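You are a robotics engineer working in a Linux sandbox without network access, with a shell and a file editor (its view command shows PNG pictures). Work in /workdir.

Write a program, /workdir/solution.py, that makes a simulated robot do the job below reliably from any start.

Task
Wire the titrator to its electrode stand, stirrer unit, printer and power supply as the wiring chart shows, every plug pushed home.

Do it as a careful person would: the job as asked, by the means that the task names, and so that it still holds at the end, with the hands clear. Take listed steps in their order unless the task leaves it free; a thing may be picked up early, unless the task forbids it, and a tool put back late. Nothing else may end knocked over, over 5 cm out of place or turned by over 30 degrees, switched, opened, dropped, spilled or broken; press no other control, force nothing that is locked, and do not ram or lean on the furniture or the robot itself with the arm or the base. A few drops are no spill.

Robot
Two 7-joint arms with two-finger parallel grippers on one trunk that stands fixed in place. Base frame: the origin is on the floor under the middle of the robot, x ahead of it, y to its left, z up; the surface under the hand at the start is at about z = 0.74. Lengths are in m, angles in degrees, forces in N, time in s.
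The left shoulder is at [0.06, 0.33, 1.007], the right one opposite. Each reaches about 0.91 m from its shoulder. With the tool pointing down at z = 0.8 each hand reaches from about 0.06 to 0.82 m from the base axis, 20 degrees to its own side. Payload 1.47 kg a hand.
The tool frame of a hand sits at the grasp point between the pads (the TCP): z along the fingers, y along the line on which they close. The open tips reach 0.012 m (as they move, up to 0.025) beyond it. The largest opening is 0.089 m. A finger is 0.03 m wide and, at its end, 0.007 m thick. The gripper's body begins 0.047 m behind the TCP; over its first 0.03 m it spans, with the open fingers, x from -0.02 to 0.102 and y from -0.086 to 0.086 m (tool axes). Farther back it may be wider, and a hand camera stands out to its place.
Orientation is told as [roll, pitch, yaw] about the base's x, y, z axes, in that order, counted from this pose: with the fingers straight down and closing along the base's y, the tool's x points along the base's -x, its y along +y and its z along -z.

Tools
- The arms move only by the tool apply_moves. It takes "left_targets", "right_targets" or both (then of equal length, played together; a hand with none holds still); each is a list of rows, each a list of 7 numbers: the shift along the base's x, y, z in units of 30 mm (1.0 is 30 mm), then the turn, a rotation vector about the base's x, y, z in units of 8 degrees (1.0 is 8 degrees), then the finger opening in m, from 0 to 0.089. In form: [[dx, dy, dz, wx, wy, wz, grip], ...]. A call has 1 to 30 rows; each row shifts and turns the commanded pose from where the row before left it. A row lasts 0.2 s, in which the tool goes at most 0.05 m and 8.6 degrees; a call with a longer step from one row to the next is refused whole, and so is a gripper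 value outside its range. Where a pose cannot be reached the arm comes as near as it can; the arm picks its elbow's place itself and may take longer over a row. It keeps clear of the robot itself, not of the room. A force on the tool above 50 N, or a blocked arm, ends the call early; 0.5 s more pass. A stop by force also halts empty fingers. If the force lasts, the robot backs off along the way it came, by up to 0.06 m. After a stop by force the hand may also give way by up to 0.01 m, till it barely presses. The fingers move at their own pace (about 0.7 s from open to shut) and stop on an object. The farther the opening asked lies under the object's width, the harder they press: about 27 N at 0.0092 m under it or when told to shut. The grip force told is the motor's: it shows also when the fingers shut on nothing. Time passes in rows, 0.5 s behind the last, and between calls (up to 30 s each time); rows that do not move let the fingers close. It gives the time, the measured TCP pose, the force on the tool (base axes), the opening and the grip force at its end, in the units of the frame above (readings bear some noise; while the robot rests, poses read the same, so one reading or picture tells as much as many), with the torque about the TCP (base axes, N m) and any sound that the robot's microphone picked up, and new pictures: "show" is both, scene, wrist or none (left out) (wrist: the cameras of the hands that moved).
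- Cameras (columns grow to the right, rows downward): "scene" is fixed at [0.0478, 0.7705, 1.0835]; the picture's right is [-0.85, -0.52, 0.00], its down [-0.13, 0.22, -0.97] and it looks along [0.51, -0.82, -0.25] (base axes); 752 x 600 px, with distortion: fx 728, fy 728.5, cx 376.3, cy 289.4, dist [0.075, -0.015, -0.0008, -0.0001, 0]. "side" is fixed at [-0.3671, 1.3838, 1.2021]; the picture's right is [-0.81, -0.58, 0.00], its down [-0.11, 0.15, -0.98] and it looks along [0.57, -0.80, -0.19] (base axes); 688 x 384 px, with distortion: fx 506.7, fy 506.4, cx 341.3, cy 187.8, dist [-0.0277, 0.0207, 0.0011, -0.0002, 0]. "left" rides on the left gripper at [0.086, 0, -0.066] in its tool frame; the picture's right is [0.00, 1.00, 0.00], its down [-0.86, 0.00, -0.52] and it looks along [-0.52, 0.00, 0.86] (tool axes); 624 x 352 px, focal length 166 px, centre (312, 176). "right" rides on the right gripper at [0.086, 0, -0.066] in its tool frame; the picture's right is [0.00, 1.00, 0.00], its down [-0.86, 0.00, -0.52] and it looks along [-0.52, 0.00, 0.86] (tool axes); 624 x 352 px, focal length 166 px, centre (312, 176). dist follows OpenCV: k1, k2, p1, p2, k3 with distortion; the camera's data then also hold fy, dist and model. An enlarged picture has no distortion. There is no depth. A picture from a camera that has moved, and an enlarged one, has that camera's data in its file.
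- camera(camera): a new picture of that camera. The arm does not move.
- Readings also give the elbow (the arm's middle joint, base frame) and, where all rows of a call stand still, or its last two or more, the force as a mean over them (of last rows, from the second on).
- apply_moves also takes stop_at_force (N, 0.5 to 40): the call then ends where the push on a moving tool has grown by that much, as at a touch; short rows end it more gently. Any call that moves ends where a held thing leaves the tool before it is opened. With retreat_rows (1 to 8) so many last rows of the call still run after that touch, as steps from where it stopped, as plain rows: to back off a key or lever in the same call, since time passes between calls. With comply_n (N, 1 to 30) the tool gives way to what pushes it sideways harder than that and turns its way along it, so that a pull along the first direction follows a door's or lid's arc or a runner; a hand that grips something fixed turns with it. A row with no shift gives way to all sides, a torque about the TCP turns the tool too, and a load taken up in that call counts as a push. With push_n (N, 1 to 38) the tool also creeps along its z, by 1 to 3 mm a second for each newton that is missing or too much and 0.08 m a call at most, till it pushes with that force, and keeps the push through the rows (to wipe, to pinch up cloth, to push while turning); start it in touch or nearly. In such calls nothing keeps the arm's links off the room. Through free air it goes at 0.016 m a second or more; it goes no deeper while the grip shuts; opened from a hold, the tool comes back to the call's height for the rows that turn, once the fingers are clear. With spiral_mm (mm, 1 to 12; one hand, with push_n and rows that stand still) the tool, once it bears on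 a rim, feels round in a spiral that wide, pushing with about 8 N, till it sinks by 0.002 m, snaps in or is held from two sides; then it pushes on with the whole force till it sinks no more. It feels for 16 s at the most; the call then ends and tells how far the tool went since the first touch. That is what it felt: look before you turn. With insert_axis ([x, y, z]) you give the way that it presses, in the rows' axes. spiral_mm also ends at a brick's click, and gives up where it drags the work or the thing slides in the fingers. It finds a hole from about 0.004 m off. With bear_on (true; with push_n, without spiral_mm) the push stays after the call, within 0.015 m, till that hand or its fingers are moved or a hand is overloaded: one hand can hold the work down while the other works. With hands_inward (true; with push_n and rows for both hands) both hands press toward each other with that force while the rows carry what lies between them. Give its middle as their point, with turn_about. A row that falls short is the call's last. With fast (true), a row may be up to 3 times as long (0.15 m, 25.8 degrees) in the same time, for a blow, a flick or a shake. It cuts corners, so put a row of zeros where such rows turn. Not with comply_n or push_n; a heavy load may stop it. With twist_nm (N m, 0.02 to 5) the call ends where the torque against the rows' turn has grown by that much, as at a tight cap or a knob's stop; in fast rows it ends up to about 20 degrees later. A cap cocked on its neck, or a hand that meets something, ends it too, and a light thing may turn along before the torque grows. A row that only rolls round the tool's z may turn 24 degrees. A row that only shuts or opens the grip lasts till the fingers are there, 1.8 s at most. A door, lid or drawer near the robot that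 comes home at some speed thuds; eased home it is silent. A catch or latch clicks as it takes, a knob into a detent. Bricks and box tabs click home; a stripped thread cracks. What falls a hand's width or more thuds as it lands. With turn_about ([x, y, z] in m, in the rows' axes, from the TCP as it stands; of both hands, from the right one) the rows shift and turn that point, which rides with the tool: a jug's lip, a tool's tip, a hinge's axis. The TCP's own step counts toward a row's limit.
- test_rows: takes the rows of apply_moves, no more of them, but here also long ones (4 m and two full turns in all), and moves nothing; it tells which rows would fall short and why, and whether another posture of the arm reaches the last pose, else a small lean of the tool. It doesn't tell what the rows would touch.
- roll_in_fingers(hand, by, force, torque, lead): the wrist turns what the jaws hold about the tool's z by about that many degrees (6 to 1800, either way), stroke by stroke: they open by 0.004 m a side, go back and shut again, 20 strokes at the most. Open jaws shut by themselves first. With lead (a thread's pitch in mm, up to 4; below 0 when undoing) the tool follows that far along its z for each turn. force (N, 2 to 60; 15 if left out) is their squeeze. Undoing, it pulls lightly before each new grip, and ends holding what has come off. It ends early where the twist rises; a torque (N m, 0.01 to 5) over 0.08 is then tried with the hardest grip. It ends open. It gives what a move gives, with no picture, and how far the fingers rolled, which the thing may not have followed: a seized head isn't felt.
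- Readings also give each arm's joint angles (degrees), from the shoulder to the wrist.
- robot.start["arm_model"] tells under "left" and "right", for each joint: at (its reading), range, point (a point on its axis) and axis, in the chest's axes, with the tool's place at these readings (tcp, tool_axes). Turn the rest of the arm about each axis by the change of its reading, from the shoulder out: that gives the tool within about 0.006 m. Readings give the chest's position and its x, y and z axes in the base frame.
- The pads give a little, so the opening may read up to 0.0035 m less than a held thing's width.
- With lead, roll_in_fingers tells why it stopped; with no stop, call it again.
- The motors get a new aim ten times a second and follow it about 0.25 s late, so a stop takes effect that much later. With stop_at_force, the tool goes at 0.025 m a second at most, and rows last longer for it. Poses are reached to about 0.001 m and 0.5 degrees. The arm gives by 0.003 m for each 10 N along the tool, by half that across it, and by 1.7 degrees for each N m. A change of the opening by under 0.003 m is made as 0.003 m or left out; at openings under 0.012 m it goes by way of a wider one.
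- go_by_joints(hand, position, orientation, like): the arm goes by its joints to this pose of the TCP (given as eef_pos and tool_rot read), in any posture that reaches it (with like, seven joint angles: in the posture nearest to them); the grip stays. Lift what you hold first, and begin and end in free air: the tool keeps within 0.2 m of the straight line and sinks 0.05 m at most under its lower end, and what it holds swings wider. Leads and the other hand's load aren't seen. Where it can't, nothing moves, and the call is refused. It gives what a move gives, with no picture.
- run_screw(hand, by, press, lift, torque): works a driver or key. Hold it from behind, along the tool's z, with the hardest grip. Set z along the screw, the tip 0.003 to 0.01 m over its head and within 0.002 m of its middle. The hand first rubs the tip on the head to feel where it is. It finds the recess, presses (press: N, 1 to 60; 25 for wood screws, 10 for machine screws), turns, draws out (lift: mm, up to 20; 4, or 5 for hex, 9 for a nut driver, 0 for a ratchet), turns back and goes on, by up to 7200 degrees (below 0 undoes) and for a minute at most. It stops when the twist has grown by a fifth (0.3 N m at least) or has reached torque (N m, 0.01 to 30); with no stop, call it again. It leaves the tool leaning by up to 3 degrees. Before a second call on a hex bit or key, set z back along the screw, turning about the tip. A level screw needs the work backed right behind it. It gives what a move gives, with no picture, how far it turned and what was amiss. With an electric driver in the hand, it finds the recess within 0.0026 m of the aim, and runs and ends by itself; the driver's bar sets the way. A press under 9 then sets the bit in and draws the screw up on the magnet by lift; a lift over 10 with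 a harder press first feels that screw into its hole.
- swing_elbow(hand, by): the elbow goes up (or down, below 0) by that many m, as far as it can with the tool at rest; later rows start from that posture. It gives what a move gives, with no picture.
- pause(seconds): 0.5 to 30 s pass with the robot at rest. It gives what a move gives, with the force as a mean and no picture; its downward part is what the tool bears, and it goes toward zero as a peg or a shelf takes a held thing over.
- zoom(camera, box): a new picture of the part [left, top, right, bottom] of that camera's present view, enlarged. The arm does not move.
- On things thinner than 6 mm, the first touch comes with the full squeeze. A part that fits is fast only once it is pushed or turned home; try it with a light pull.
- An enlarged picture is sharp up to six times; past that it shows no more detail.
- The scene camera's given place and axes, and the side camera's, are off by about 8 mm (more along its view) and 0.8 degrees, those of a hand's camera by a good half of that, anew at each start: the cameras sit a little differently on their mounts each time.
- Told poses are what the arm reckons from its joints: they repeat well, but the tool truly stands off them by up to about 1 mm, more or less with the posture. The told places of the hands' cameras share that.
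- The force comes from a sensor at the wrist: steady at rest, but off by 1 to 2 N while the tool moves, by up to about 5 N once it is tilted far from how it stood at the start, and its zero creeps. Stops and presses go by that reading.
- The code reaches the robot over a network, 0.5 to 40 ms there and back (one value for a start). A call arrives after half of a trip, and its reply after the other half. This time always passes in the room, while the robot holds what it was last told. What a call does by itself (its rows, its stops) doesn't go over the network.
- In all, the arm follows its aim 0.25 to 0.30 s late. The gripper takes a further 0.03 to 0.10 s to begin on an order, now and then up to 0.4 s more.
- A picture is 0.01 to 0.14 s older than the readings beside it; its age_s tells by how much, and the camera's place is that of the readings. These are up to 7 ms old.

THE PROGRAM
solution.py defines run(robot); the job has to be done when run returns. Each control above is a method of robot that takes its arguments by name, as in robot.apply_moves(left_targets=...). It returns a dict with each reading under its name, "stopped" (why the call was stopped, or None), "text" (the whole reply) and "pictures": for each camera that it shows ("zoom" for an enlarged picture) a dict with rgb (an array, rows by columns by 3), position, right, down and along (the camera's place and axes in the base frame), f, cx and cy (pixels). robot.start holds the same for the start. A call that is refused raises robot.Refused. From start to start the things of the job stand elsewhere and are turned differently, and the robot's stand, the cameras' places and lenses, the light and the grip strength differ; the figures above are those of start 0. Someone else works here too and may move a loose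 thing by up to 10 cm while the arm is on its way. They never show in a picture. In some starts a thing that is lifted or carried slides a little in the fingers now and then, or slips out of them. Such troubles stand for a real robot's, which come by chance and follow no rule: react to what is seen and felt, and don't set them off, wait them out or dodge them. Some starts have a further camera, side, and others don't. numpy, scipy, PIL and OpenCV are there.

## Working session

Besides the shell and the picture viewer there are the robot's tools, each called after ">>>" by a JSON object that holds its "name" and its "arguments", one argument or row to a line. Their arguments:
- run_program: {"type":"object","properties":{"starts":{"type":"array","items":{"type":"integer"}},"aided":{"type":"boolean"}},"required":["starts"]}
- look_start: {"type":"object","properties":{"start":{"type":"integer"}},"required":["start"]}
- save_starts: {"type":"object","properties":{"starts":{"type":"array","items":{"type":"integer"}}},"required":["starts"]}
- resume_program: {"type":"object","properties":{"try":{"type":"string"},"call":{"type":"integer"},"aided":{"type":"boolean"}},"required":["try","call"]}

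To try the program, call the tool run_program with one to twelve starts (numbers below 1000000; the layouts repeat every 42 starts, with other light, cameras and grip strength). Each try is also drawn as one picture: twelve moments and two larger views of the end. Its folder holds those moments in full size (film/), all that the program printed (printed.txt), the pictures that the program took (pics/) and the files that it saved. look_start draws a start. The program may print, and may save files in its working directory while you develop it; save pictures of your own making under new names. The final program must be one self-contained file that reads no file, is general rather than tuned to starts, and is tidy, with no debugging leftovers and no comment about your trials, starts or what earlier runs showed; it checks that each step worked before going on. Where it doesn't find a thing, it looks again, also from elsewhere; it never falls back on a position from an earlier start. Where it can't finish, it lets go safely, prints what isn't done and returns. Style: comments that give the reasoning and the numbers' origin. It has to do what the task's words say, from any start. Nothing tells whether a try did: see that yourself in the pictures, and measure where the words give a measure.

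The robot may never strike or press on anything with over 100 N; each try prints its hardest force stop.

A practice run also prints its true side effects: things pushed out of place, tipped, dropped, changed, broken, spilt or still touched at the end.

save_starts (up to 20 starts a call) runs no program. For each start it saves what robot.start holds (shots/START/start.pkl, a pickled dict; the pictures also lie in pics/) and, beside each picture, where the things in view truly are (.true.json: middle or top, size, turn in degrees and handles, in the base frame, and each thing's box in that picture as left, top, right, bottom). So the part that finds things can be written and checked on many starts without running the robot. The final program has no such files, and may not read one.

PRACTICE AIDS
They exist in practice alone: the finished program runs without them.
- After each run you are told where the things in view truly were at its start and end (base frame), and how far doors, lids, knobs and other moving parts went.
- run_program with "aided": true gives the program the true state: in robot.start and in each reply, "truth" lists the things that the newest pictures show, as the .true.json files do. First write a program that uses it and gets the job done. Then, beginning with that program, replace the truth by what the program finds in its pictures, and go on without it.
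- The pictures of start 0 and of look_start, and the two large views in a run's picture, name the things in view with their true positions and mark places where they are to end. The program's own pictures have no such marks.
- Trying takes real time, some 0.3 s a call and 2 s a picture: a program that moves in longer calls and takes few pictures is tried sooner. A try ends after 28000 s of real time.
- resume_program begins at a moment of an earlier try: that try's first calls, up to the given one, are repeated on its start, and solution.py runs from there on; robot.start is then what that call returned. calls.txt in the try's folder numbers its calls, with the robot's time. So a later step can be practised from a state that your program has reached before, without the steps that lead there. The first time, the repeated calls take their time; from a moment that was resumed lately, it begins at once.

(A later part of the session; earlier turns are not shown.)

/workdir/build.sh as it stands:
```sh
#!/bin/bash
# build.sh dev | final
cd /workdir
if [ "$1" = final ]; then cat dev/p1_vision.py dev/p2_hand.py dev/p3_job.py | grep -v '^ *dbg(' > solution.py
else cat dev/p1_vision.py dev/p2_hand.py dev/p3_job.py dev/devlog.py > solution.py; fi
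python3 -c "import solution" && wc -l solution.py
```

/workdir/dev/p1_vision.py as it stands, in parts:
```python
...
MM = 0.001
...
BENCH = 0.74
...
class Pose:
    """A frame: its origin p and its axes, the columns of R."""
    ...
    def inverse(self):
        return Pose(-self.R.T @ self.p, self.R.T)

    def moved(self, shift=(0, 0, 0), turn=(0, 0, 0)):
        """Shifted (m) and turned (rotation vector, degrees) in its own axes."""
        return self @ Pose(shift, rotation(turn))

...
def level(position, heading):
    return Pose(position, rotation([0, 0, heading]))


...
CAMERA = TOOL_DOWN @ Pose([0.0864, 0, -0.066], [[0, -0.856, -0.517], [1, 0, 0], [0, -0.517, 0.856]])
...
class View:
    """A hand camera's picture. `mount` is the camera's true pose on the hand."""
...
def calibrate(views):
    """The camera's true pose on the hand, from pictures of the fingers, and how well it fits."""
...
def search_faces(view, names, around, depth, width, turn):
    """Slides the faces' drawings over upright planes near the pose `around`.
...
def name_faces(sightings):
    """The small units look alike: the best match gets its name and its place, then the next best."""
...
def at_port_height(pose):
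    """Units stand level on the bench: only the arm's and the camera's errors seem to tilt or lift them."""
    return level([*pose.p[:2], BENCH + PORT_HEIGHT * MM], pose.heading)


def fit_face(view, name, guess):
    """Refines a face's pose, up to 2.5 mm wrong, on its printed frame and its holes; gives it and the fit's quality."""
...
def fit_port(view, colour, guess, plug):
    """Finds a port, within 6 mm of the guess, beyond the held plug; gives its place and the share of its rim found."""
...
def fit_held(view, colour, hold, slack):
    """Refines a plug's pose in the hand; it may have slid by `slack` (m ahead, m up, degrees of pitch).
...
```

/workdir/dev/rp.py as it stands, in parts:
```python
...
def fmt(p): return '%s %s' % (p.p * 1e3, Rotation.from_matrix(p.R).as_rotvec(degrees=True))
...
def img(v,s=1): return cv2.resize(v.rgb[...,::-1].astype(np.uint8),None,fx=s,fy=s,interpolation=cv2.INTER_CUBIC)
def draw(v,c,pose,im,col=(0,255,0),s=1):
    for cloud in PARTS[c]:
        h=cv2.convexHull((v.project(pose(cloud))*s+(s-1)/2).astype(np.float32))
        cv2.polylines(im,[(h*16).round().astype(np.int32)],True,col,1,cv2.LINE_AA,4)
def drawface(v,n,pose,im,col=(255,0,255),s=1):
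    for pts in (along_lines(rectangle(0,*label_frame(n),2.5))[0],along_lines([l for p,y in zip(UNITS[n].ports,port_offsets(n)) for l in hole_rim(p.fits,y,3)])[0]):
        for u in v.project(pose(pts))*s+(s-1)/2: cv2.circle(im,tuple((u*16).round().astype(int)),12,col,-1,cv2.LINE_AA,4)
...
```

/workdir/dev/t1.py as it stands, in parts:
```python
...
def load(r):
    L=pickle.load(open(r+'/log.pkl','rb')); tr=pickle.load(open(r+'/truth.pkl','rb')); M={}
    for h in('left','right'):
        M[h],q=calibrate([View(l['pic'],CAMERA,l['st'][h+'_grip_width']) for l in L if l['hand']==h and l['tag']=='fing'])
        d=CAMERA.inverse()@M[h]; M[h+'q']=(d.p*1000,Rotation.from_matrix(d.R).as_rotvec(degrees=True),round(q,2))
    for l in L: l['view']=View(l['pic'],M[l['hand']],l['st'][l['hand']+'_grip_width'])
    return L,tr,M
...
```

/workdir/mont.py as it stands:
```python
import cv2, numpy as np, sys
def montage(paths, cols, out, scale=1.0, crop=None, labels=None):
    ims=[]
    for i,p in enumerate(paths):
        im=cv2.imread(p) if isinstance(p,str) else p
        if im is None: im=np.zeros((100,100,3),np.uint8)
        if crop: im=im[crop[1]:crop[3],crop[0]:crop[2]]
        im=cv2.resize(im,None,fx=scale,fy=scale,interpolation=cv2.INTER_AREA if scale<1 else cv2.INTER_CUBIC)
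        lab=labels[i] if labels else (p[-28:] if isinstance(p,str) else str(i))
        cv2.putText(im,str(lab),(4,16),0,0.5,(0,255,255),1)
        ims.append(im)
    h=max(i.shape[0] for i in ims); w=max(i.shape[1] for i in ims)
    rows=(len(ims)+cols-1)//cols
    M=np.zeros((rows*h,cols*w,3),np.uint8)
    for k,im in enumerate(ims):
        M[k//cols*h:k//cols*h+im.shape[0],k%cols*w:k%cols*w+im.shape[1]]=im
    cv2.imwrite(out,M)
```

>>> {"name": "run_program", "arguments": {
  "starts": [210,211,212,213,214,215,216,217,218,219,220,221]
}}

```text
start 210: the program ran to its end; ended at 806 s after 412 calls; force stops 0; side effects: none; picture: runs/030_start210/film.png
truly, at the start (base frame, m): red lead middle [0.427, 0.01, 0.744]; red plug middle [0.532, 0.068, 0.747], turned -74.0 degrees; red plug middle [0.535, 0.003, 0.747], turned -76.0 degrees; yellow lead middle [0.477, 0.409, 0.742]; yellow plug middle [0.584, 0.378, 0.746], turned -121.0 degrees; yellow plug middle [0.556, 0.33, 0.746], turned -121.0 degrees; blue lead middle [0.457, -0.266, 0.742]; blue plug middle [0.563, -0.236, 0.746], turned -89.0 degrees; blue plug middle [0.564, -0.292, 0.746], turned -89.0 degrees; black lead middle [0.509, 0.022, 0.742]; black plug middle [0.616, -0.005, 0.746], turned -120.0 degrees; black plug middle [0.586, -0.056, 0.746], turned -114.0 degrees; stirrer unit middle [0.727, 0.2, 0.779], turned -94.0 degrees; printer middle [0.727, -0.208, 0.787], turned -96.0 degrees; power supply middle [0.697, -0.349, 0.779], turned -101.0 degrees
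truly, at the end (base frame, m): red lead middle [0.547, 0.206, 0.762]; red plug middle [0.655, 0.33, 0.785], turned -90.0 degrees; red plug middle [0.654, 0.09, 0.785], turned -91.0 degrees; yellow lead middle [0.542, 0.127, 0.758]; yellow plug middle [0.644, 0.206, 0.785], turned -94.0 degrees; yellow plug middle [0.652, 0.014, 0.785], turned -91.0 degrees; blue lead middle [0.537, -0.125, 0.758]; blue plug middle [0.649, -0.063, 0.785], turned -89.0 degrees; blue plug middle [0.643, -0.199, 0.785], turned -96.0 degrees; black lead middle [0.526, -0.208, 0.757]; black plug middle [0.649, -0.101, 0.785], turned -90.0 degrees; black plug middle [0.613, -0.332, 0.785], turned -102.0 degrees

start 211: the program ran to its end; ended at 706 s after 375 calls; force stops 0; side effects: none; picture: runs/030_start211/film.png
truly, at the start (base frame, m): red lead middle [0.4, 0.107, 0.744]; red plug middle [0.512, 0.107, 0.746], turned -102.0 degrees; red plug middle [0.501, 0.057, 0.747], turned -106.0 degrees; yellow lead middle [0.416, 0.334, 0.742]; yellow plug middle [0.51, 0.395, 0.746], turned -72.0 degrees; yellow plug middle [0.527, 0.342, 0.746], turned -72.0 degrees; blue lead middle [0.437, -0.113, 0.743]; blue plug middle [0.546, -0.14, 0.746], turned -125.0 degrees; blue plug middle [0.514, -0.186, 0.746], turned -125.0 degrees; black lead middle [0.388, -0.01, 0.742]; black plug middle [0.496, -0.029, 0.746], turned -114.0 degrees; black plug middle [0.473, -0.08, 0.746], turned -114.0 degrees; titrator middle [0.645, 0.045, 0.821], turned -91.0 degrees; stirrer unit middle [0.68, 0.243, 0.779], turned -85.0 degrees; electrode stand middle [0.688, 0.38, 0.85], turned -90.0 degrees; printer middle [0.672, -0.163, 0.787], turned -92.0 degrees
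truly, at the end (base frame, m): red lead middle [0.477, 0.27, 0.757]; red plug middle [0.605, 0.38, 0.785], turned -90.0 degrees; red plug middle [0.562, 0.141, 0.785], turned -91.0 degrees; yellow lead middle [0.472, 0.159, 0.758]; yellow plug middle [0.601, 0.236, 0.786], turned -85.0 degrees; yellow plug middle [0.562, 0.065, 0.785], turned -91.0 degrees; blue lead middle [0.467, -0.108, 0.757]; blue plug middle [0.559, -0.011, 0.785], turned -91.0 degrees; blue plug middle [0.587, -0.16, 0.785], turned -92.0 degrees; black lead middle [0.46, -0.152, 0.758]; black plug middle [0.559, -0.05, 0.785], turned -90.0 degrees; black plug middle [0.568, -0.282, 0.785], turned -108.0 degrees

start 212: the program ran to its end; ended at 776 s after 427 calls; force stops 0; side effects: none; picture: runs/030_start212/film.png
truly, at the start (base frame, m): red lead middle [0.31, -0.002, 0.742]; red plug middle [0.42, 0.02, 0.746], turned -93.0 degrees; red plug middle [0.417, -0.036, 0.746], turned -93.0 degrees; yellow lead middle [0.351, 0.205, 0.742]; yellow plug middle [0.455, 0.247, 0.746], turned -83.0 degrees; yellow plug middle [0.462, 0.191, 0.746], turned -83.0 degrees; blue lead middle [0.318, -0.395, 0.742]; blue plug middle [0.425, -0.371, 0.746], turned -92.0 degrees; blue plug middle [0.423, -0.427, 0.746], turned -92.0 degrees; black lead middle [0.294, -0.219, 0.742]; black plug middle [0.383, -0.153, 0.746], turned -68.0 degrees; black plug middle [0.404, -0.205, 0.746], turned -68.0 degrees; stirrer unit middle [0.58, 0.156, 0.779], turned -91.0 degrees; titrator middle [0.564, -0.043, 0.821], turned -85.0 degrees; electrode stand middle [0.57, 0.276, 0.85], turned -87.0 degrees; printer middle [0.573, -0.249, 0.787], turned -93.0 degrees
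truly, at the end (base frame, m): red lead middle [0.373, 0.164, 0.756]; red plug middle [0.487, 0.272, 0.785], turned -87.0 degrees; red plug middle [0.473, 0.045, 0.785], turned -86.0 degrees; yellow lead middle [0.377, 0.066, 0.758]; yellow plug middle [0.497, 0.158, 0.785], turned -91.0 degrees; yellow plug middle [0.479, -0.031, 0.785], turned -85.0 degrees; blue lead middle [0.377, -0.169, 0.757]; blue plug middle [0.483, -0.107, 0.785], turned -85.0 degrees; blue plug middle [0.488, -0.245, 0.785], turned -93.0 degrees; black lead middle [0.37, -0.257, 0.758]; black plug middle [0.486, -0.145, 0.785], turned -85.0 degrees; black plug middle [0.463, -0.378, 0.785], turned -99.0 degrees; power supply middle [0.547, -0.39, 0.779], turned -98.0 degrees; electrode stand middle [0.57, 0.276, 0.85], turned -87.0 degrees

start 213: the program ran to its end; ended at 1008 s after 532 calls; force stops 0; side effects: none; picture: runs/030_start213/film.png
truly, at the start (base frame, m): red lead middle [0.35, 0.043, 0.743]; red plug middle [0.435, 0.116, 0.746], turned -63.0 degrees; red plug middle [0.461, 0.066, 0.746], turned -63.0 degrees; yellow lead middle [0.387, 0.504, 0.742]; yellow plug middle [0.499, 0.497, 0.746], turned -108.0 degrees; yellow plug middle [0.481, 0.444, 0.746], turned -108.0 degrees; blue lead middle [0.34, -0.135, 0.743]; blue plug middle [0.446, -0.166, 0.747], turned -121.0 degrees; blue plug middle [0.417, -0.213, 0.746], turned -121.0 degrees; black lead middle [0.352, -0.084, 0.744]; black plug middle [0.429, -0.005, 0.747], turned -61.0 degrees; black plug middle [0.459, -0.054, 0.746], turned -60.0 degrees; printer middle [0.606, -0.098, 0.787], turned -96.0 degrees; titrator middle [0.634, 0.103, 0.821], turned -92.0 degrees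; power supply middle [0.624, -0.232, 0.779], turned -90.0 degrees; stirrer unit middle [0.625, 0.307, 0.779], turned -82.0 degrees
truly, at the end (base frame, m): red lead middle [0.441, 0.324, 0.756]; red plug middle [0.542, 0.433, 0.785], turned -90.0 degrees; red plug middle [0.554, 0.201, 0.785], turned -92.0 degrees; yellow lead middle [0.436, 0.206, 0.757]; yellow plug middle [0.543, 0.295, 0.785], turned -82.0 degrees; yellow plug middle [0.551, 0.125, 0.785], turned -93.0 degrees; blue lead middle [0.427, -0.01, 0.757]; blue plug middle [0.547, 0.049, 0.785], turned -92.0 degrees; blue plug middle [0.521, -0.089, 0.785], turned -96.0 degrees; black lead middle [0.436, -0.102, 0.761]; black plug middle [0.545, 0.011, 0.785], turned -92.0 degrees; black plug middle [0.538, -0.232, 0.786], turned -90.0 degrees; electrode stand middle [0.625, 0.433, 0.85], turned -90.0 degrees

start 214: the program ran to its end; ended at 768 s after 416 calls; force stops 0; side effects: none; picture: runs/030_start214/film.png
truly, at the start (base frame, m): red lead middle [0.385, 0.182, 0.742]; red plug middle [0.479, 0.244, 0.746], turned -71.0 degrees; red plug middle [0.497, 0.191, 0.746], turned -71.0 degrees; yellow lead middle [0.293, 0.411, 0.74]; yellow plug middle [0.403, 0.433, 0.746], turned -93.0 degrees; yellow plug middle [0.4, 0.377, 0.746], turned -93.0 degrees; blue lead middle [0.387, -0.238, 0.742]; blue plug middle [0.496, -0.222, 0.746], turned -97.0 degrees; blue plug middle [0.489, -0.278, 0.746], turned -97.0 degrees; black lead middle [0.358, 0.003, 0.742]; black plug middle [0.442, 0.074, 0.746], turned -65.0 degrees; black plug middle [0.466, 0.023, 0.746], turned -65.0 degrees; printer middle [0.598, -0.103, 0.787], turned -88.0 degrees;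 power supply middle [0.61, -0.226, 0.779], turned -94.0 degrees; stirrer unit middle [0.609, 0.306, 0.779], turned -86.0 degrees; electrode stand middle [0.605, 0.439, 0.85], turned -89.0 degrees
truly, at the end (base frame, m): red lead middle [0.43, 0.312, 0.758]; red plug middle [0.522, 0.437, 0.785], turned -89.0 degrees; red plug middle [0.555, 0.195, 0.785], turned -90.0 degrees; yellow lead middle [0.431, 0.203, 0.756]; yellow plug middle [0.526, 0.3, 0.785], turned -86.0 degrees; yellow plug middle [0.554, 0.12, 0.785], turned -92.0 degrees; blue lead middle [0.429, -0.038, 0.759]; blue plug middle [0.553, 0.043, 0.785], turned -90.0 degrees; blue plug middle [0.513, -0.106, 0.785], turned -88.0 degrees; black lead middle [0.431, -0.085, 0.759]; black plug middle [0.553, 0.005, 0.785], turned -89.0 degrees; black plug middle [0.524, -0.219, 0.785], turned -98.0 degrees; electrode stand middle [0.605, 0.439, 0.85], turned -89.0 degrees

start 215: the program ran to its end; ended at 3354 s after 1888 calls; force stops 0; side effects: none; picture: runs/030_start215/film.png
truly, at the start (base frame, m): red lead middle [0.391, -0.013, 0.742]; red plug middle [0.494, 0.032, 0.746], turned -81.0 degrees; red plug middle [0.503, -0.023, 0.746], turned -81.0 degrees; yellow lead middle [0.3, 0.222, 0.729]; yellow plug middle [0.406, 0.251, 0.746], turned -90.0 degrees; yellow plug middle [0.406, 0.195, 0.746], turned -90.0 degrees; blue lead middle [0.333, -0.326, 0.737]; blue plug middle [0.441, -0.257, 0.747], turned -63.0 degrees; blue plug middle [0.434, -0.333, 0.747], turned -80.0 degrees; black lead middle [0.43, -0.278, 0.742]; black plug middle [0.505, -0.194, 0.746], turned -54.0 degrees; black plug middle [0.533, -0.241, 0.746], turned -56.0 degrees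; stirrer unit middle [0.682, 0.153, 0.779], turned -89.0 degrees; printer middle [0.688, -0.255, 0.787], turned -90.0 degrees; titrator middle [0.664, -0.054, 0.821], turned -88.0 degrees; electrode stand middle [0.684, 0.274, 0.85], turned -89.0 degrees
truly, at the end (base frame, m): red lead middle [0.397, 0.205, 0.743]; red plug middle [0.514, 0.187, 0.746], turned -112.0 degrees; red plug middle [0.467, 0.116, 0.746], turned -135.0 degrees; yellow lead middle [0.36, 0.118, 0.744]; yellow plug middle [0.455, 0.064, 0.747], turned -130.0 degrees; yellow plug middle [0.372, -0.021, 0.746], turned -165.0 degrees; blue lead middle [0.485, -0.203, 0.757]; blue plug middle [0.581, -0.115, 0.785], turned -86.0 degrees; blue plug middle [0.603, -0.255, 0.785], turned -90.0 degrees; black lead middle [0.487, -0.251, 0.757]; black plug middle [0.583, -0.153, 0.785], turned -87.0 degrees; black plug middle [0.602, -0.37, 0.785], turned -92.0 degrees
Not done: the red lead is not plugged into the electrode stand.
Not done: the red lead is not plugged into the titrator.
Not done: the yellow lead is not plugged into the stirrer unit.
Not done: the yellow lead is not plugged into the titrator.

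start 216: the program ran to its end; ended at 789 s after 433 calls; force stops 0; side effects: none; picture: runs/030_start216/film.png
truly, at the start (base frame, m): red lead middle [0.313, -0.125, 0.744]; red plug middle [0.405, -0.067, 0.746], turned -64.0 degrees; red plug middle [0.429, -0.118, 0.746], turned -64.0 degrees; yellow lead middle [0.253, 0.222, 0.741]; yellow plug middle [0.363, 0.203, 0.746], turned -115.0 degrees; yellow plug middle [0.339, 0.152, 0.746], turned -115.0 degrees; blue lead middle [0.282, -0.335, 0.744]; blue plug middle [0.387, -0.354, 0.747], turned -117.0 degrees; blue plug middle [0.368, -0.408, 0.746], turned -111.0 degrees; black lead middle [0.289, -0.255, 0.742]; black plug middle [0.383, -0.197, 0.746], turned -73.0 degrees; black plug middle [0.399, -0.251, 0.746], turned -73.0 degrees; power supply middle [0.552, -0.44, 0.779], turned -92.0 degrees; printer middle [0.588, -0.305, 0.787], turned -90.0 degrees; stirrer unit middle [0.564, 0.1, 0.779], turned -87.0 degrees; titrator middle [0.586, -0.102, 0.821], turned -89.0 degrees
truly, at the end (base frame, m): red lead middle [0.396, 0.121, 0.757]; red plug middle [0.505, 0.245, 0.785], turned -89.0 degrees; red plug middle [0.502, -0.008, 0.785], turned -89.0 degrees; yellow lead middle [0.382, 0.001, 0.757]; yellow plug middle [0.481, 0.095, 0.785], turned -87.0 degrees; yellow plug middle [0.502, -0.084, 0.785], turned -90.0 degrees; blue lead middle [0.394, -0.227, 0.757]; blue plug middle [0.501, -0.16, 0.785], turned -89.0 degrees; blue plug middle [0.503, -0.305, 0.785], turned -89.0 degrees; black lead middle [0.381, -0.308, 0.758]; black plug middle [0.502, -0.198, 0.785], turned -89.0 degrees; black plug middle [0.467, -0.437, 0.785], turned -92.0 degrees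; power supply middle [0.552, -0.44, 0.779], turned -92.0 degrees; printer middle [0.588, -0.305, 0.787], turned -90.0 degrees

start 217: the program ran to its end; ended at 720 s after 389 calls; force stops 0; side effects: none; picture: runs/030_start217/film.png
truly, at the start (base frame, m): red lead middle [0.334, -0.03, 0.742]; red plug middle [0.441, 0.001, 0.746], turned -88.0 degrees; red plug middle [0.443, -0.055, 0.746], turned -88.0 degrees; yellow lead middle [0.36, 0.198, 0.742]; yellow plug middle [0.446, 0.27, 0.746], turned -65.0 degrees; yellow plug middle [0.47, 0.22, 0.746], turned -65.0 degrees; blue lead middle [0.278, -0.349, 0.738]; blue plug middle [0.373, -0.294, 0.746], turned -75.0 degrees; blue plug middle [0.388, -0.348, 0.746], turned -75.0 degrees; black lead middle [0.388, -0.199, 0.742]; black plug middle [0.515, -0.214, 0.746], turned -108.0 degrees; black plug middle [0.498, -0.267, 0.746], turned -108.0 degrees; printer middle [0.638, -0.255, 0.787], turned -90.0 degrees; titrator middle [0.614, -0.051, 0.821], turned -95.0 degrees; power supply middle [0.608, -0.384, 0.779], turned -99.0 degrees; stirrer unit middle [0.625, 0.151, 0.779], turned -91.0 degrees
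truly, at the end (base frame, m): red lead middle [0.422, 0.173, 0.757]; red plug middle [0.519, 0.285, 0.785], turned -93.0 degrees; red plug middle [0.54, 0.051, 0.785], turned -95.0 degrees; yellow lead middle [0.426, 0.069, 0.758]; yellow plug middle [0.541, 0.152, 0.785], turned -92.0 degrees; yellow plug middle [0.533, -0.025, 0.785], turned -95.0 degrees; blue lead middle [0.432, -0.176, 0.757]; blue plug middle [0.524, -0.101, 0.785], turned -95.0 degrees; blue plug middle [0.553, -0.255, 0.785], turned -90.0 degrees; black lead middle [0.405, -0.245, 0.759]; black plug middle [0.521, -0.139, 0.785], turned -94.0 degrees; black plug middle [0.523, -0.37, 0.784], turned -99.0 degrees; power supply middle [0.608, -0.384, 0.779], turned -99.0 degrees

start 218: the program ran to its end; ended at 872 s after 476 calls; force stops 0; side effects: none; picture: runs/030_start218/film.png
truly, at the start (base frame, m): red lead middle [0.342, -0.033, 0.742]; red plug middle [0.448, 0.01, 0.746], turned -84.0 degrees; red plug middle [0.454, -0.046, 0.746], turned -84.0 degrees; yellow lead middle [0.341, 0.217, 0.742]; yellow plug middle [0.448, 0.25, 0.746], turned -87.0 degrees; yellow plug middle [0.451, 0.194, 0.746], turned -87.0 degrees; blue lead middle [0.268, -0.275, 0.742]; blue plug middle [0.377, -0.288, 0.746], turned -111.0 degrees; blue plug middle [0.356, -0.34, 0.746], turned -111.0 degrees; black lead middle [0.317, -0.108, 0.744]; black plug middle [0.429, -0.117, 0.747], turned -106.0 degrees; black plug middle [0.409, -0.168, 0.746], turned -111.0 degrees; power supply middle [0.588, -0.38, 0.779], turned -90.0 degrees; printer middle [0.588, -0.255, 0.787], turned -90.0 degrees; titrator middle [0.576, -0.048, 0.821], turned -92.0 degrees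; wiring chart middle [0.824, -0.11, 0.918], turned -90.0 degrees
truly, at the end (base frame, m): red lead middle [0.395, 0.187, 0.756]; red plug middle [0.5, 0.285, 0.785], turned -94.0 degrees; red plug middle [0.497, 0.05, 0.785], turned -93.0 degrees; yellow lead middle [0.388, 0.076, 0.757]; yellow plug middle [0.505, 0.155, 0.785], turned -90.0 degrees; yellow plug middle [0.493, -0.026, 0.785], turned -92.0 degrees; blue lead middle [0.387, -0.171, 0.756]; blue plug middle [0.488, -0.102, 0.785], turned -92.0 degrees; blue plug middle [0.502, -0.255, 0.784], turned -90.0 degrees; black lead middle [0.392, -0.251, 0.758]; black plug middle [0.487, -0.14, 0.785], turned -92.0 degrees; black plug middle [0.503, -0.38, 0.785], turned -90.0 degrees; power supply middle [0.589, -0.38, 0.779], turned -90.0 degrees; electrode stand middle [0.583, 0.279, 0.85], turned -94.0 degrees

start 219: the program ran to its end; ended at 639 s after 342 calls; force stops 0; side effects: none; picture: runs/030_start219/film.png
truly, at the start (base frame, m): red lead middle [0.34, 0.138, 0.743]; red plug middle [0.436, 0.193, 0.747], turned -76.0 degrees; red plug middle [0.454, 0.141, 0.746], turned -75.0 degrees; yellow lead middle [0.366, 0.276, 0.742]; yellow plug middle [0.445, 0.355, 0.746], turned -59.0 degrees; yellow plug middle [0.474, 0.307, 0.746], turned -62.0 degrees; blue lead middle [0.373, -0.127, 0.742]; blue plug middle [0.476, -0.163, 0.746], turned -123.0 degrees; blue plug middle [0.445, -0.21, 0.746], turned -123.0 degrees; black lead middle [0.368, -0.082, 0.744]; black plug middle [0.471, -0.032, 0.746], turned -81.0 degrees; black plug middle [0.474, -0.088, 0.747], turned -84.0 degrees; titrator middle [0.613, 0.099, 0.821], turned -95.0 degrees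; printer middle [0.638, -0.105, 0.787], turned -90.0 degrees; power supply middle [0.638, -0.23, 0.779], turned -90.0 degrees
truly, at the end (base frame, m): red lead middle [0.434, 0.307, 0.759]; red plug middle [0.547, 0.431, 0.785], turned -91.0 degrees; red plug middle [0.539, 0.201, 0.785], turned -95.0 degrees; yellow lead middle [0.435, 0.242, 0.759]; yellow plug middle [0.554, 0.305, 0.785], turned -90.0 degrees; yellow plug middle [0.531, 0.126, 0.785], turned -96.0 degrees; blue lead middle [0.43, -0.032, 0.758]; blue plug middle [0.523, 0.049, 0.785], turned -95.0 degrees; blue plug middle [0.553, -0.105, 0.785], turned -90.0 degrees; black lead middle [0.433, -0.119, 0.756]; black plug middle [0.519, 0.012, 0.785], turned -95.0 degrees; black plug middle [0.553, -0.23, 0.785], turned -90.0 degrees; electrode stand middle [0.63, 0.429, 0.85], turned -91.0 degrees

start 220: the program ran to its end; ended at 718 s after 394 calls; force stops 0; side effects: none; picture: runs/030_start220/film.png
truly, at the start (base frame, m): red lead middle [0.341, 0.195, 0.743]; red plug middle [0.454, 0.208, 0.746], turned -96.0 degrees; red plug middle [0.445, 0.154, 0.746], turned -98.0 degrees; yellow lead middle [0.283, 0.324, 0.743]; yellow plug middle [0.398, 0.359, 0.746], turned -88.0 degrees; yellow plug middle [0.382, 0.297, 0.747], turned -85.0 degrees; blue lead middle [0.276, -0.174, 0.742]; blue plug middle [0.38, -0.141, 0.746], turned -88.0 degrees; blue plug middle [0.383, -0.197, 0.746], turned -88.0 degrees; black lead middle [0.324, -0.007, 0.742]; black plug middle [0.433, 0.007, 0.746], turned -98.0 degrees; black plug middle [0.426, -0.049, 0.746], turned -98.0 degrees; printer middle [0.539, -0.154, 0.787], turned -89.0 degrees; titrator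 middle [0.57, 0.055, 0.821], turned -87.0 degrees; power supply middle [0.581, -0.283, 0.779], turned -99.0 degrees; stirrer unit middle [0.578, 0.257, 0.779], turned -88.0 degrees
truly, at the end (base frame, m): red lead middle [0.377, 0.258, 0.757]; red plug middle [0.487, 0.376, 0.785], turned -77.0 degrees; red plug middle [0.483, 0.146, 0.785], turned -88.0 degrees; yellow lead middle [0.381, 0.159, 0.758]; yellow plug middle [0.495, 0.254, 0.785], turned -88.0 degrees; yellow plug middle [0.486, 0.07, 0.785], turned -89.0 degrees; blue lead middle [0.363, -0.078, 0.757]; blue plug middle [0.488, -0.006, 0.785], turned -87.0 degrees; blue plug middle [0.453, -0.155, 0.785], turned -89.0 degrees; black lead middle [0.387, -0.144, 0.757]; black plug middle [0.489, -0.044, 0.785], turned -87.0 degrees; black plug middle [0.497, -0.269, 0.785], turned -100.0 degrees; electrode stand middle [0.568, 0.394, 0.85], turned -77.0 degrees; power supply middle [0.582, -0.283, 0.779], turned -99.0 degrees

start 221: the program ran to its end; ended at 760 s after 399 calls; force stops 0; side effects: none; picture: runs/030_start221/film.png
truly, at the start (base frame, m): red lead middle [0.395, -0.05, 0.743]; red plug middle [0.484, 0.017, 0.746], turned -67.0 degrees; red plug middle [0.506, -0.034, 0.746], turned -67.0 degrees; yellow lead middle [0.434, 0.163, 0.742]; yellow plug middle [0.526, 0.226, 0.746], turned -70.0 degrees; yellow plug middle [0.545, 0.173, 0.746], turned -70.0 degrees; blue lead middle [0.386, -0.362, 0.742]; blue plug middle [0.453, -0.274, 0.746], turned -52.0 degrees; blue plug middle [0.487, -0.319, 0.746], turned -52.0 degrees; black lead middle [0.361, -0.114, 0.742]; black plug middle [0.468, -0.09, 0.747], turned -94.0 degrees;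 black plug middle [0.468, -0.143, 0.746], turned -90.0 degrees; printer middle [0.669, -0.251, 0.787], turned -88.0 degrees; power supply middle [0.674, -0.381, 0.779], turned -96.0 degrees; titrator middle [0.67, -0.055, 0.821], turned -92.0 degrees; stirrer unit middle [0.674, 0.16, 0.779], turned -90.0 degrees
truly, at the end (base frame, m): red lead middle [0.486, 0.125, 0.758]; red plug middle [0.579, 0.279, 0.785], turned -79.0 degrees; red plug middle [0.59, 0.042, 0.785], turned -92.0 degrees; yellow lead middle [0.48, 0.063, 0.756]; yellow plug middle [0.59, 0.16, 0.785], turned -90.0 degrees; yellow plug middle [0.587, -0.033, 0.785], turned -92.0 degrees; blue lead middle [0.474, -0.167, 0.757]; blue plug middle [0.583, -0.109, 0.785], turned -92.0 degrees; blue plug middle [0.584, -0.254, 0.784], turned -88.0 degrees; black lead middle [0.478, -0.251, 0.757]; black plug middle [0.583, -0.147, 0.785], turned -92.0 degrees; black plug middle [0.589, -0.372, 0.785], turned -97.0 degrees
```

```bash
cd /workdir; ls runs/030_start215/pics | head -30; ls runs/030_start215/pics | wc -l; head -120 runs/030_start215/calls.txt | awk '{printf "%s:%s ", $1, substr($4,1,4)}'; ./build.sh dev
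```

```text
000_left.json
000_left.png
000_right.json
000_right.png
000_scene.json
000_scene.png
000_side.json
000_side.png
007_zoom.json
007_zoom.png
010_zoom.json
010_zoom.png
012_zoom.json
012_zoom.png
013_zoom.json
013_zoom.png
020_zoom.json
020_zoom.png
023_zoom.json
023_zoom.png
025_zoom.json
025_zoom.png
026_zoom.json
026_zoom.png
030_zoom.json
030_zoom.png
032_zoom.json
032_zoom.png
040_zoom.json
040_zoom.png
812
1:appl 2:appl 3:go_b 4:appl 5:appl 6:zoom 7:appl 8:zoom 9:appl 10:zoom 11:zoom 12:appl 13:go_b 14:appl 15:appl 16:zoom 17:appl 18:zoom 19:appl 20:zoom 21:zoom 22:appl 23:zoom 24:appl 25:zoom 26:appl 27:appl 28:go_b 29:test 30:appl 31:zoom 32:appl 33:appl 34:zoom 35:appl 36:appl 37:appl 38:appl 39:test 40:appl 41:zoom 42:appl 43:zoom 44:appl 45:appl 46:zoom 47:appl 48:appl 49:appl 50:zoom 51:appl 52:appl 53:zoom 54:appl 55:appl 56:appl 57:appl 58:appl 59:appl 60:appl 61:appl 62:appl 63:appl 64:appl 65:appl 66:zoom 67:appl 68:zoom 69:appl 70:appl 71:go_b 72:test 73:appl 74:zoom 75:appl 76:appl 77:zoom 78:appl 79:appl 80:appl 81:appl 82:test 83:appl 84:zoom 85:appl 86:zoom 87:appl 88:appl 89:zoom 90:appl 91:appl 92:appl 93:zoom 94:appl 95:appl 96:zoom 97:appl 98:appl 99:appl 100:appl 101:appl 102:appl 103:appl 104:appl 105:appl 106:zoom 107:appl 108:zoom 109:appl 110:appl 111:go_b 112:test 113:appl 114:zoom 115:appl 116:appl 117:zoom 118:appl 119:appl 120:appl 1787 solution.py
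```

View /workdir/runs/030_start215/film.png

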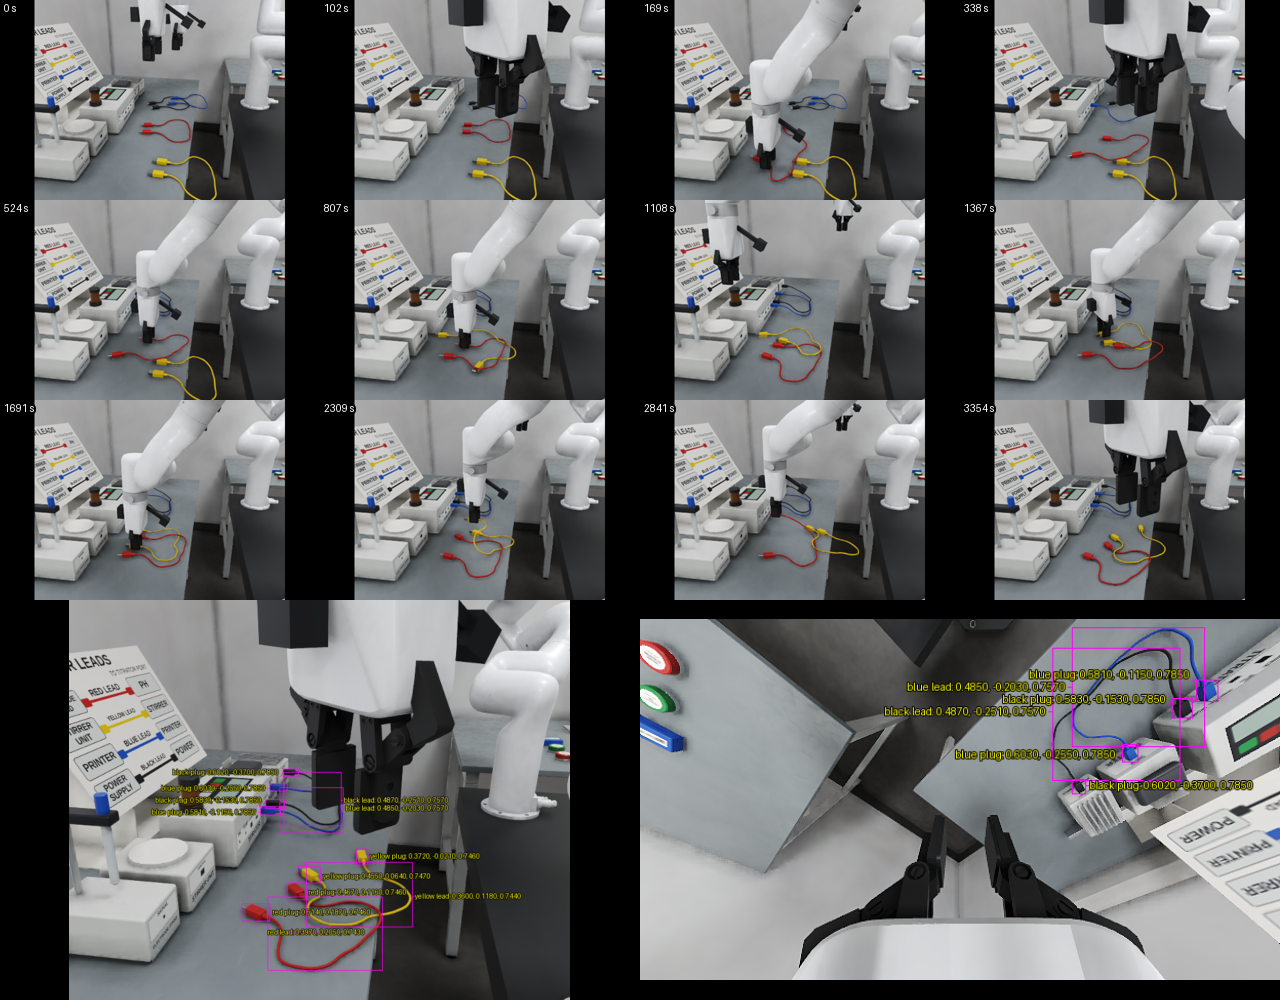

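```bash
cd /workdir && cat runs/030_start215/pics/007_zoom.json; ls runs/030_start215/pics/*.png | sed 's/.*\///' | head -60 | tr '\n' ' '; rm -f v/m1.png; python3 - <<'E'
import sys; sys.path.insert(0,'dev')
import glob, cv2, json
from mont import montage
fs=sorted(glob.glob('runs/030_start215/pics/*_zoom.png'),key=lambda f:int(f.split('/')[-1].split('_')[0]))
sel=[f for f in fs if json.load(open(f[:-3]+'json'))['position'][1]>-0.05][:18]
montage([cv2.imread(f) for f in sel],3,'v/m1.png',1,labels=[f.split('/')[-1][:3] for f in sel])
E
```

```text
{"position": [0.3181, 0.2001, 0.938], "right": [0.0024, 1.0, 0.003], "down": [0.8525, -0.0035, 0.5227], "along": [0.5227, 0.0013, -0.8526], "f": 414.8, "cx": 312.0, "cy": 28.7, "age_s": 0.022}000_left.png 000_right.png 000_scene.png 000_side.png 007_zoom.png 010_zoom.png 012_zoom.png 013_zoom.png 020_zoom.png 023_zoom.png 025_zoom.png 026_zoom.png 030_zoom.png 032_zoom.png 040_zoom.png 043_zoom.png 052_zoom.png 055_zoom.png 058_zoom.png 063_zoom.png 067_zoom.png 082_zoom.png 084_zoom.png 091_zoom.png 095_zoom.png 1004_zoom.png 1007_zoom.png 1014_zoom.png 1016_zoom.png 1019_zoom.png 1023_zoom.png 1026_zoom.png 1039_zoom.png 103_zoom.png 1041_zoom.png 1048_zoom.png 1051_zoom.png 1058_zoom.png 105_zoom.png 1060_zoom.png 1063_zoom.png 1067_zoom.png 1070_zoom.png 1080_zoom.png 1082_zoom.png 1088_zoom.png 108_zoom.png 1091_zoom.png 1098_zoom.png 1100_zoom.png 1104_zoom.png 1108_zoom.png 1111_zoom.png 1121_zoom.png 1123_zoom.png 1129_zoom.png 1132_zoom.png 1139_zoom.png 113_zoom.png 1141_zoom.png 
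```

View /workdir/v/m1.png

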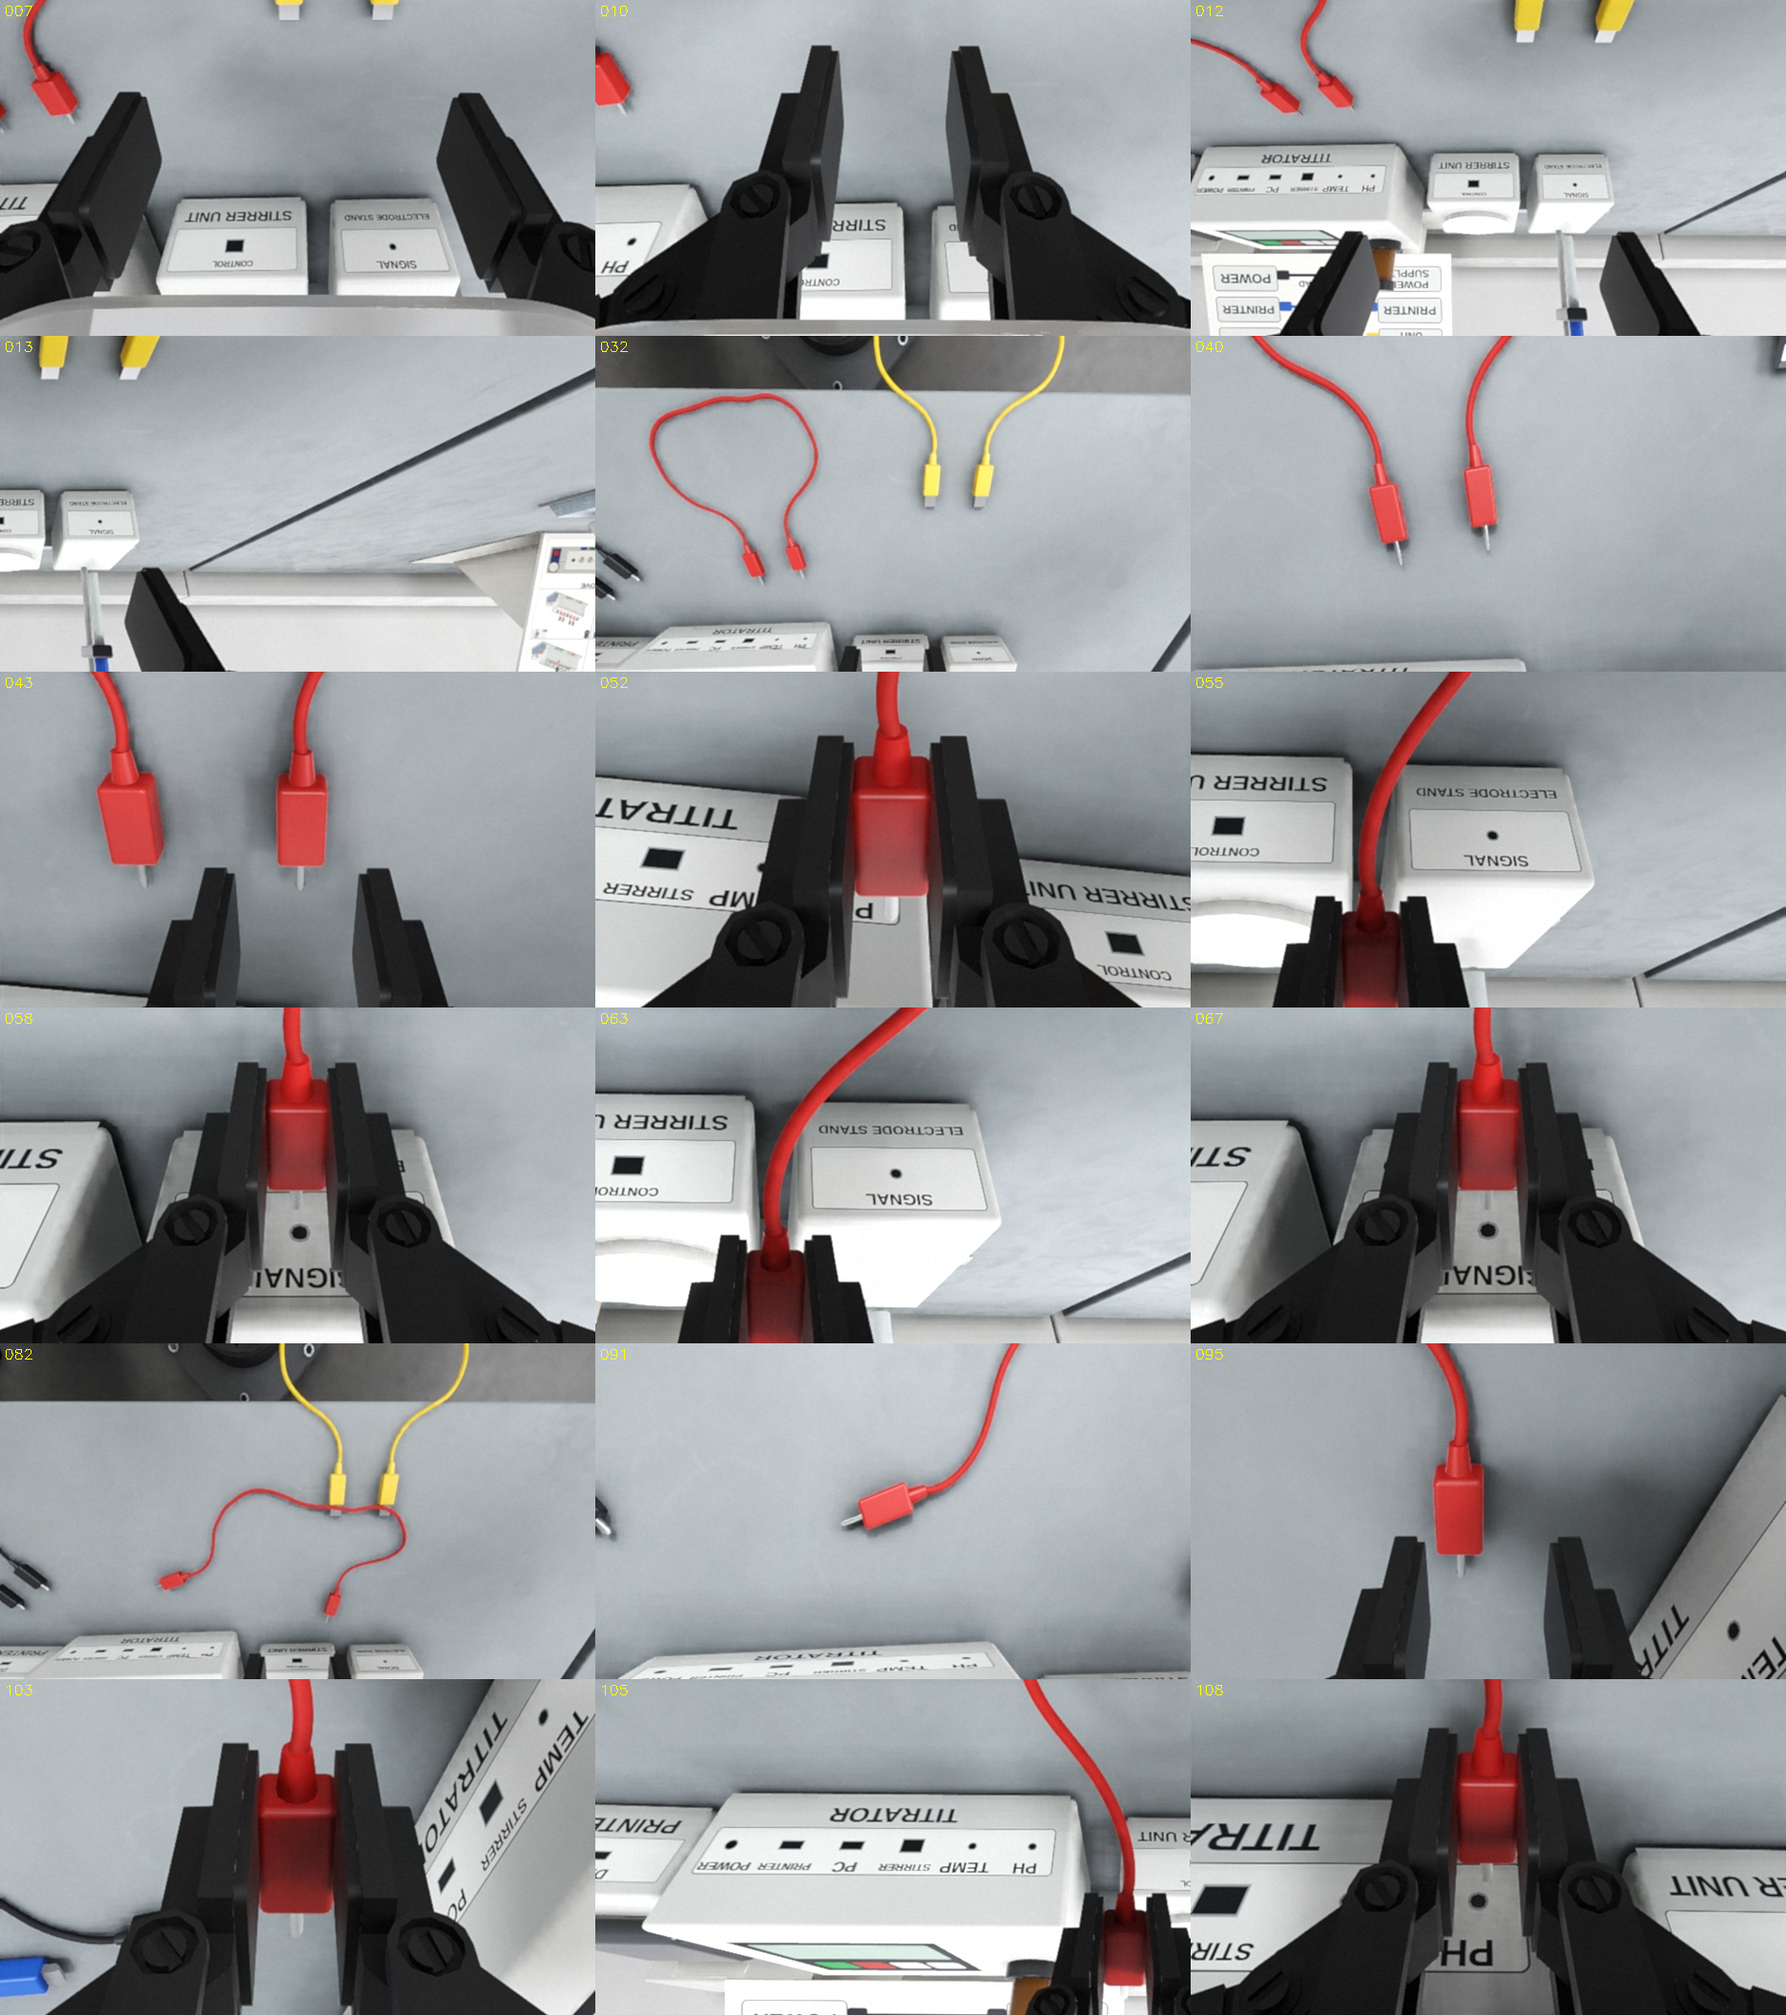

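```bash
cd /workdir && cat > dev/t50.py <<'E'
import sys; sys.path.insert(0,'dev')
from rp import *
import json
run='runs/030_start215/pics/'
def pic(n):
    d=json.load(open(run+'%03d_zoom.json'%n)); d['rgb']=cv2.imread(run+'%03d_zoom.png'%n)[...,::-1]; return d
mount,q=calibrate([View(pic(7),CAMERA,0.0888),View(pic(10),CAMERA,0.0301)])
print('left',fmt(CAMERA.inverse()@mount),q)
m2,q=calibrate([View(pic(20),CAMERA,0.0888),View(pic(23),CAMERA,0.0301)])
print('right',fmt(CAMERA.inverse()@m2),q)
true=level([0.684,0.274,BENCH+.046],1).moved([-.07,0,0]); print('true',fmt(true))
ims=[]
for n in (55,63):
    v=View(pic(n),mount,0.016)
    s=name_faces(search_faces(v,['electrode stand'],true,.03,.03,12))['electrode stand']
    f,q=fit_face(v,'electrode stand',s.pose); print(n,s.score,fmt(s.pose),fmt(f),q)
    v=View(pic(n+3+(n==63)),mount,0.016)
    hold,q=fit_held(v,'red',Pose([.011,0,-.0205]),(4*MM,1*MM,3)); print(' hold',fmt(hold),q)
    g=level(f.p,f.heading)
    p,q=fit_port(v,'red',g,v.hand@hold); print(' port',p*1e3,q, 'cam',fmt(v.camera))
    im=img(v,2); draw(v,'red',v.hand@hold,im,s=2); drawface(v,'electrode stand',at_port_height(g),im,s=2); drawface(v,'electrode stand',true,im,(0,255,255),s=2); ims.append(im)
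montage(ims,1,'v/m1.png',1)
E
rm -f v/m1.png; python3 dev/t50.py
```

```text
left [-0.68  5.77 -6.65] [ 0.18  0.04 -0.15] 0.8783783783783784
right [-3.55  6.74 -3.79] [ 0.24 -0.31  0.19] 0.7432432432432432
true [614.01 272.78 786.  ] [0. 0. 1.]
55 0.77371514 [618.37 270.75 786.  ] [ 0.  0. -2.] [622.25 272.26 783.65] [-0.1   0.05  0.95] 1.0
 hold [  8.7    0.07 -20.67] [-0.    0.3   0.08] 1.0
 port [625.44 265.83 787.77] 0.4722222222222222 cam [492.14 269.02 865.31] [108.24 110.2   31.74]
63 0.77714187 [618.37 270.75 786.  ] [ 0.  0. -2.] [622.44 271.72 783.29] [-0.12  0.09  0.96] 1.0
 hold [  8.73   0.07 -20.69] [-0.01  0.52  0.08] 1.0
 port [625.42 265.71 787.57] 0.5 cam [493.1  269.53 866.5 ] [108.48 110.45  31.39]
```

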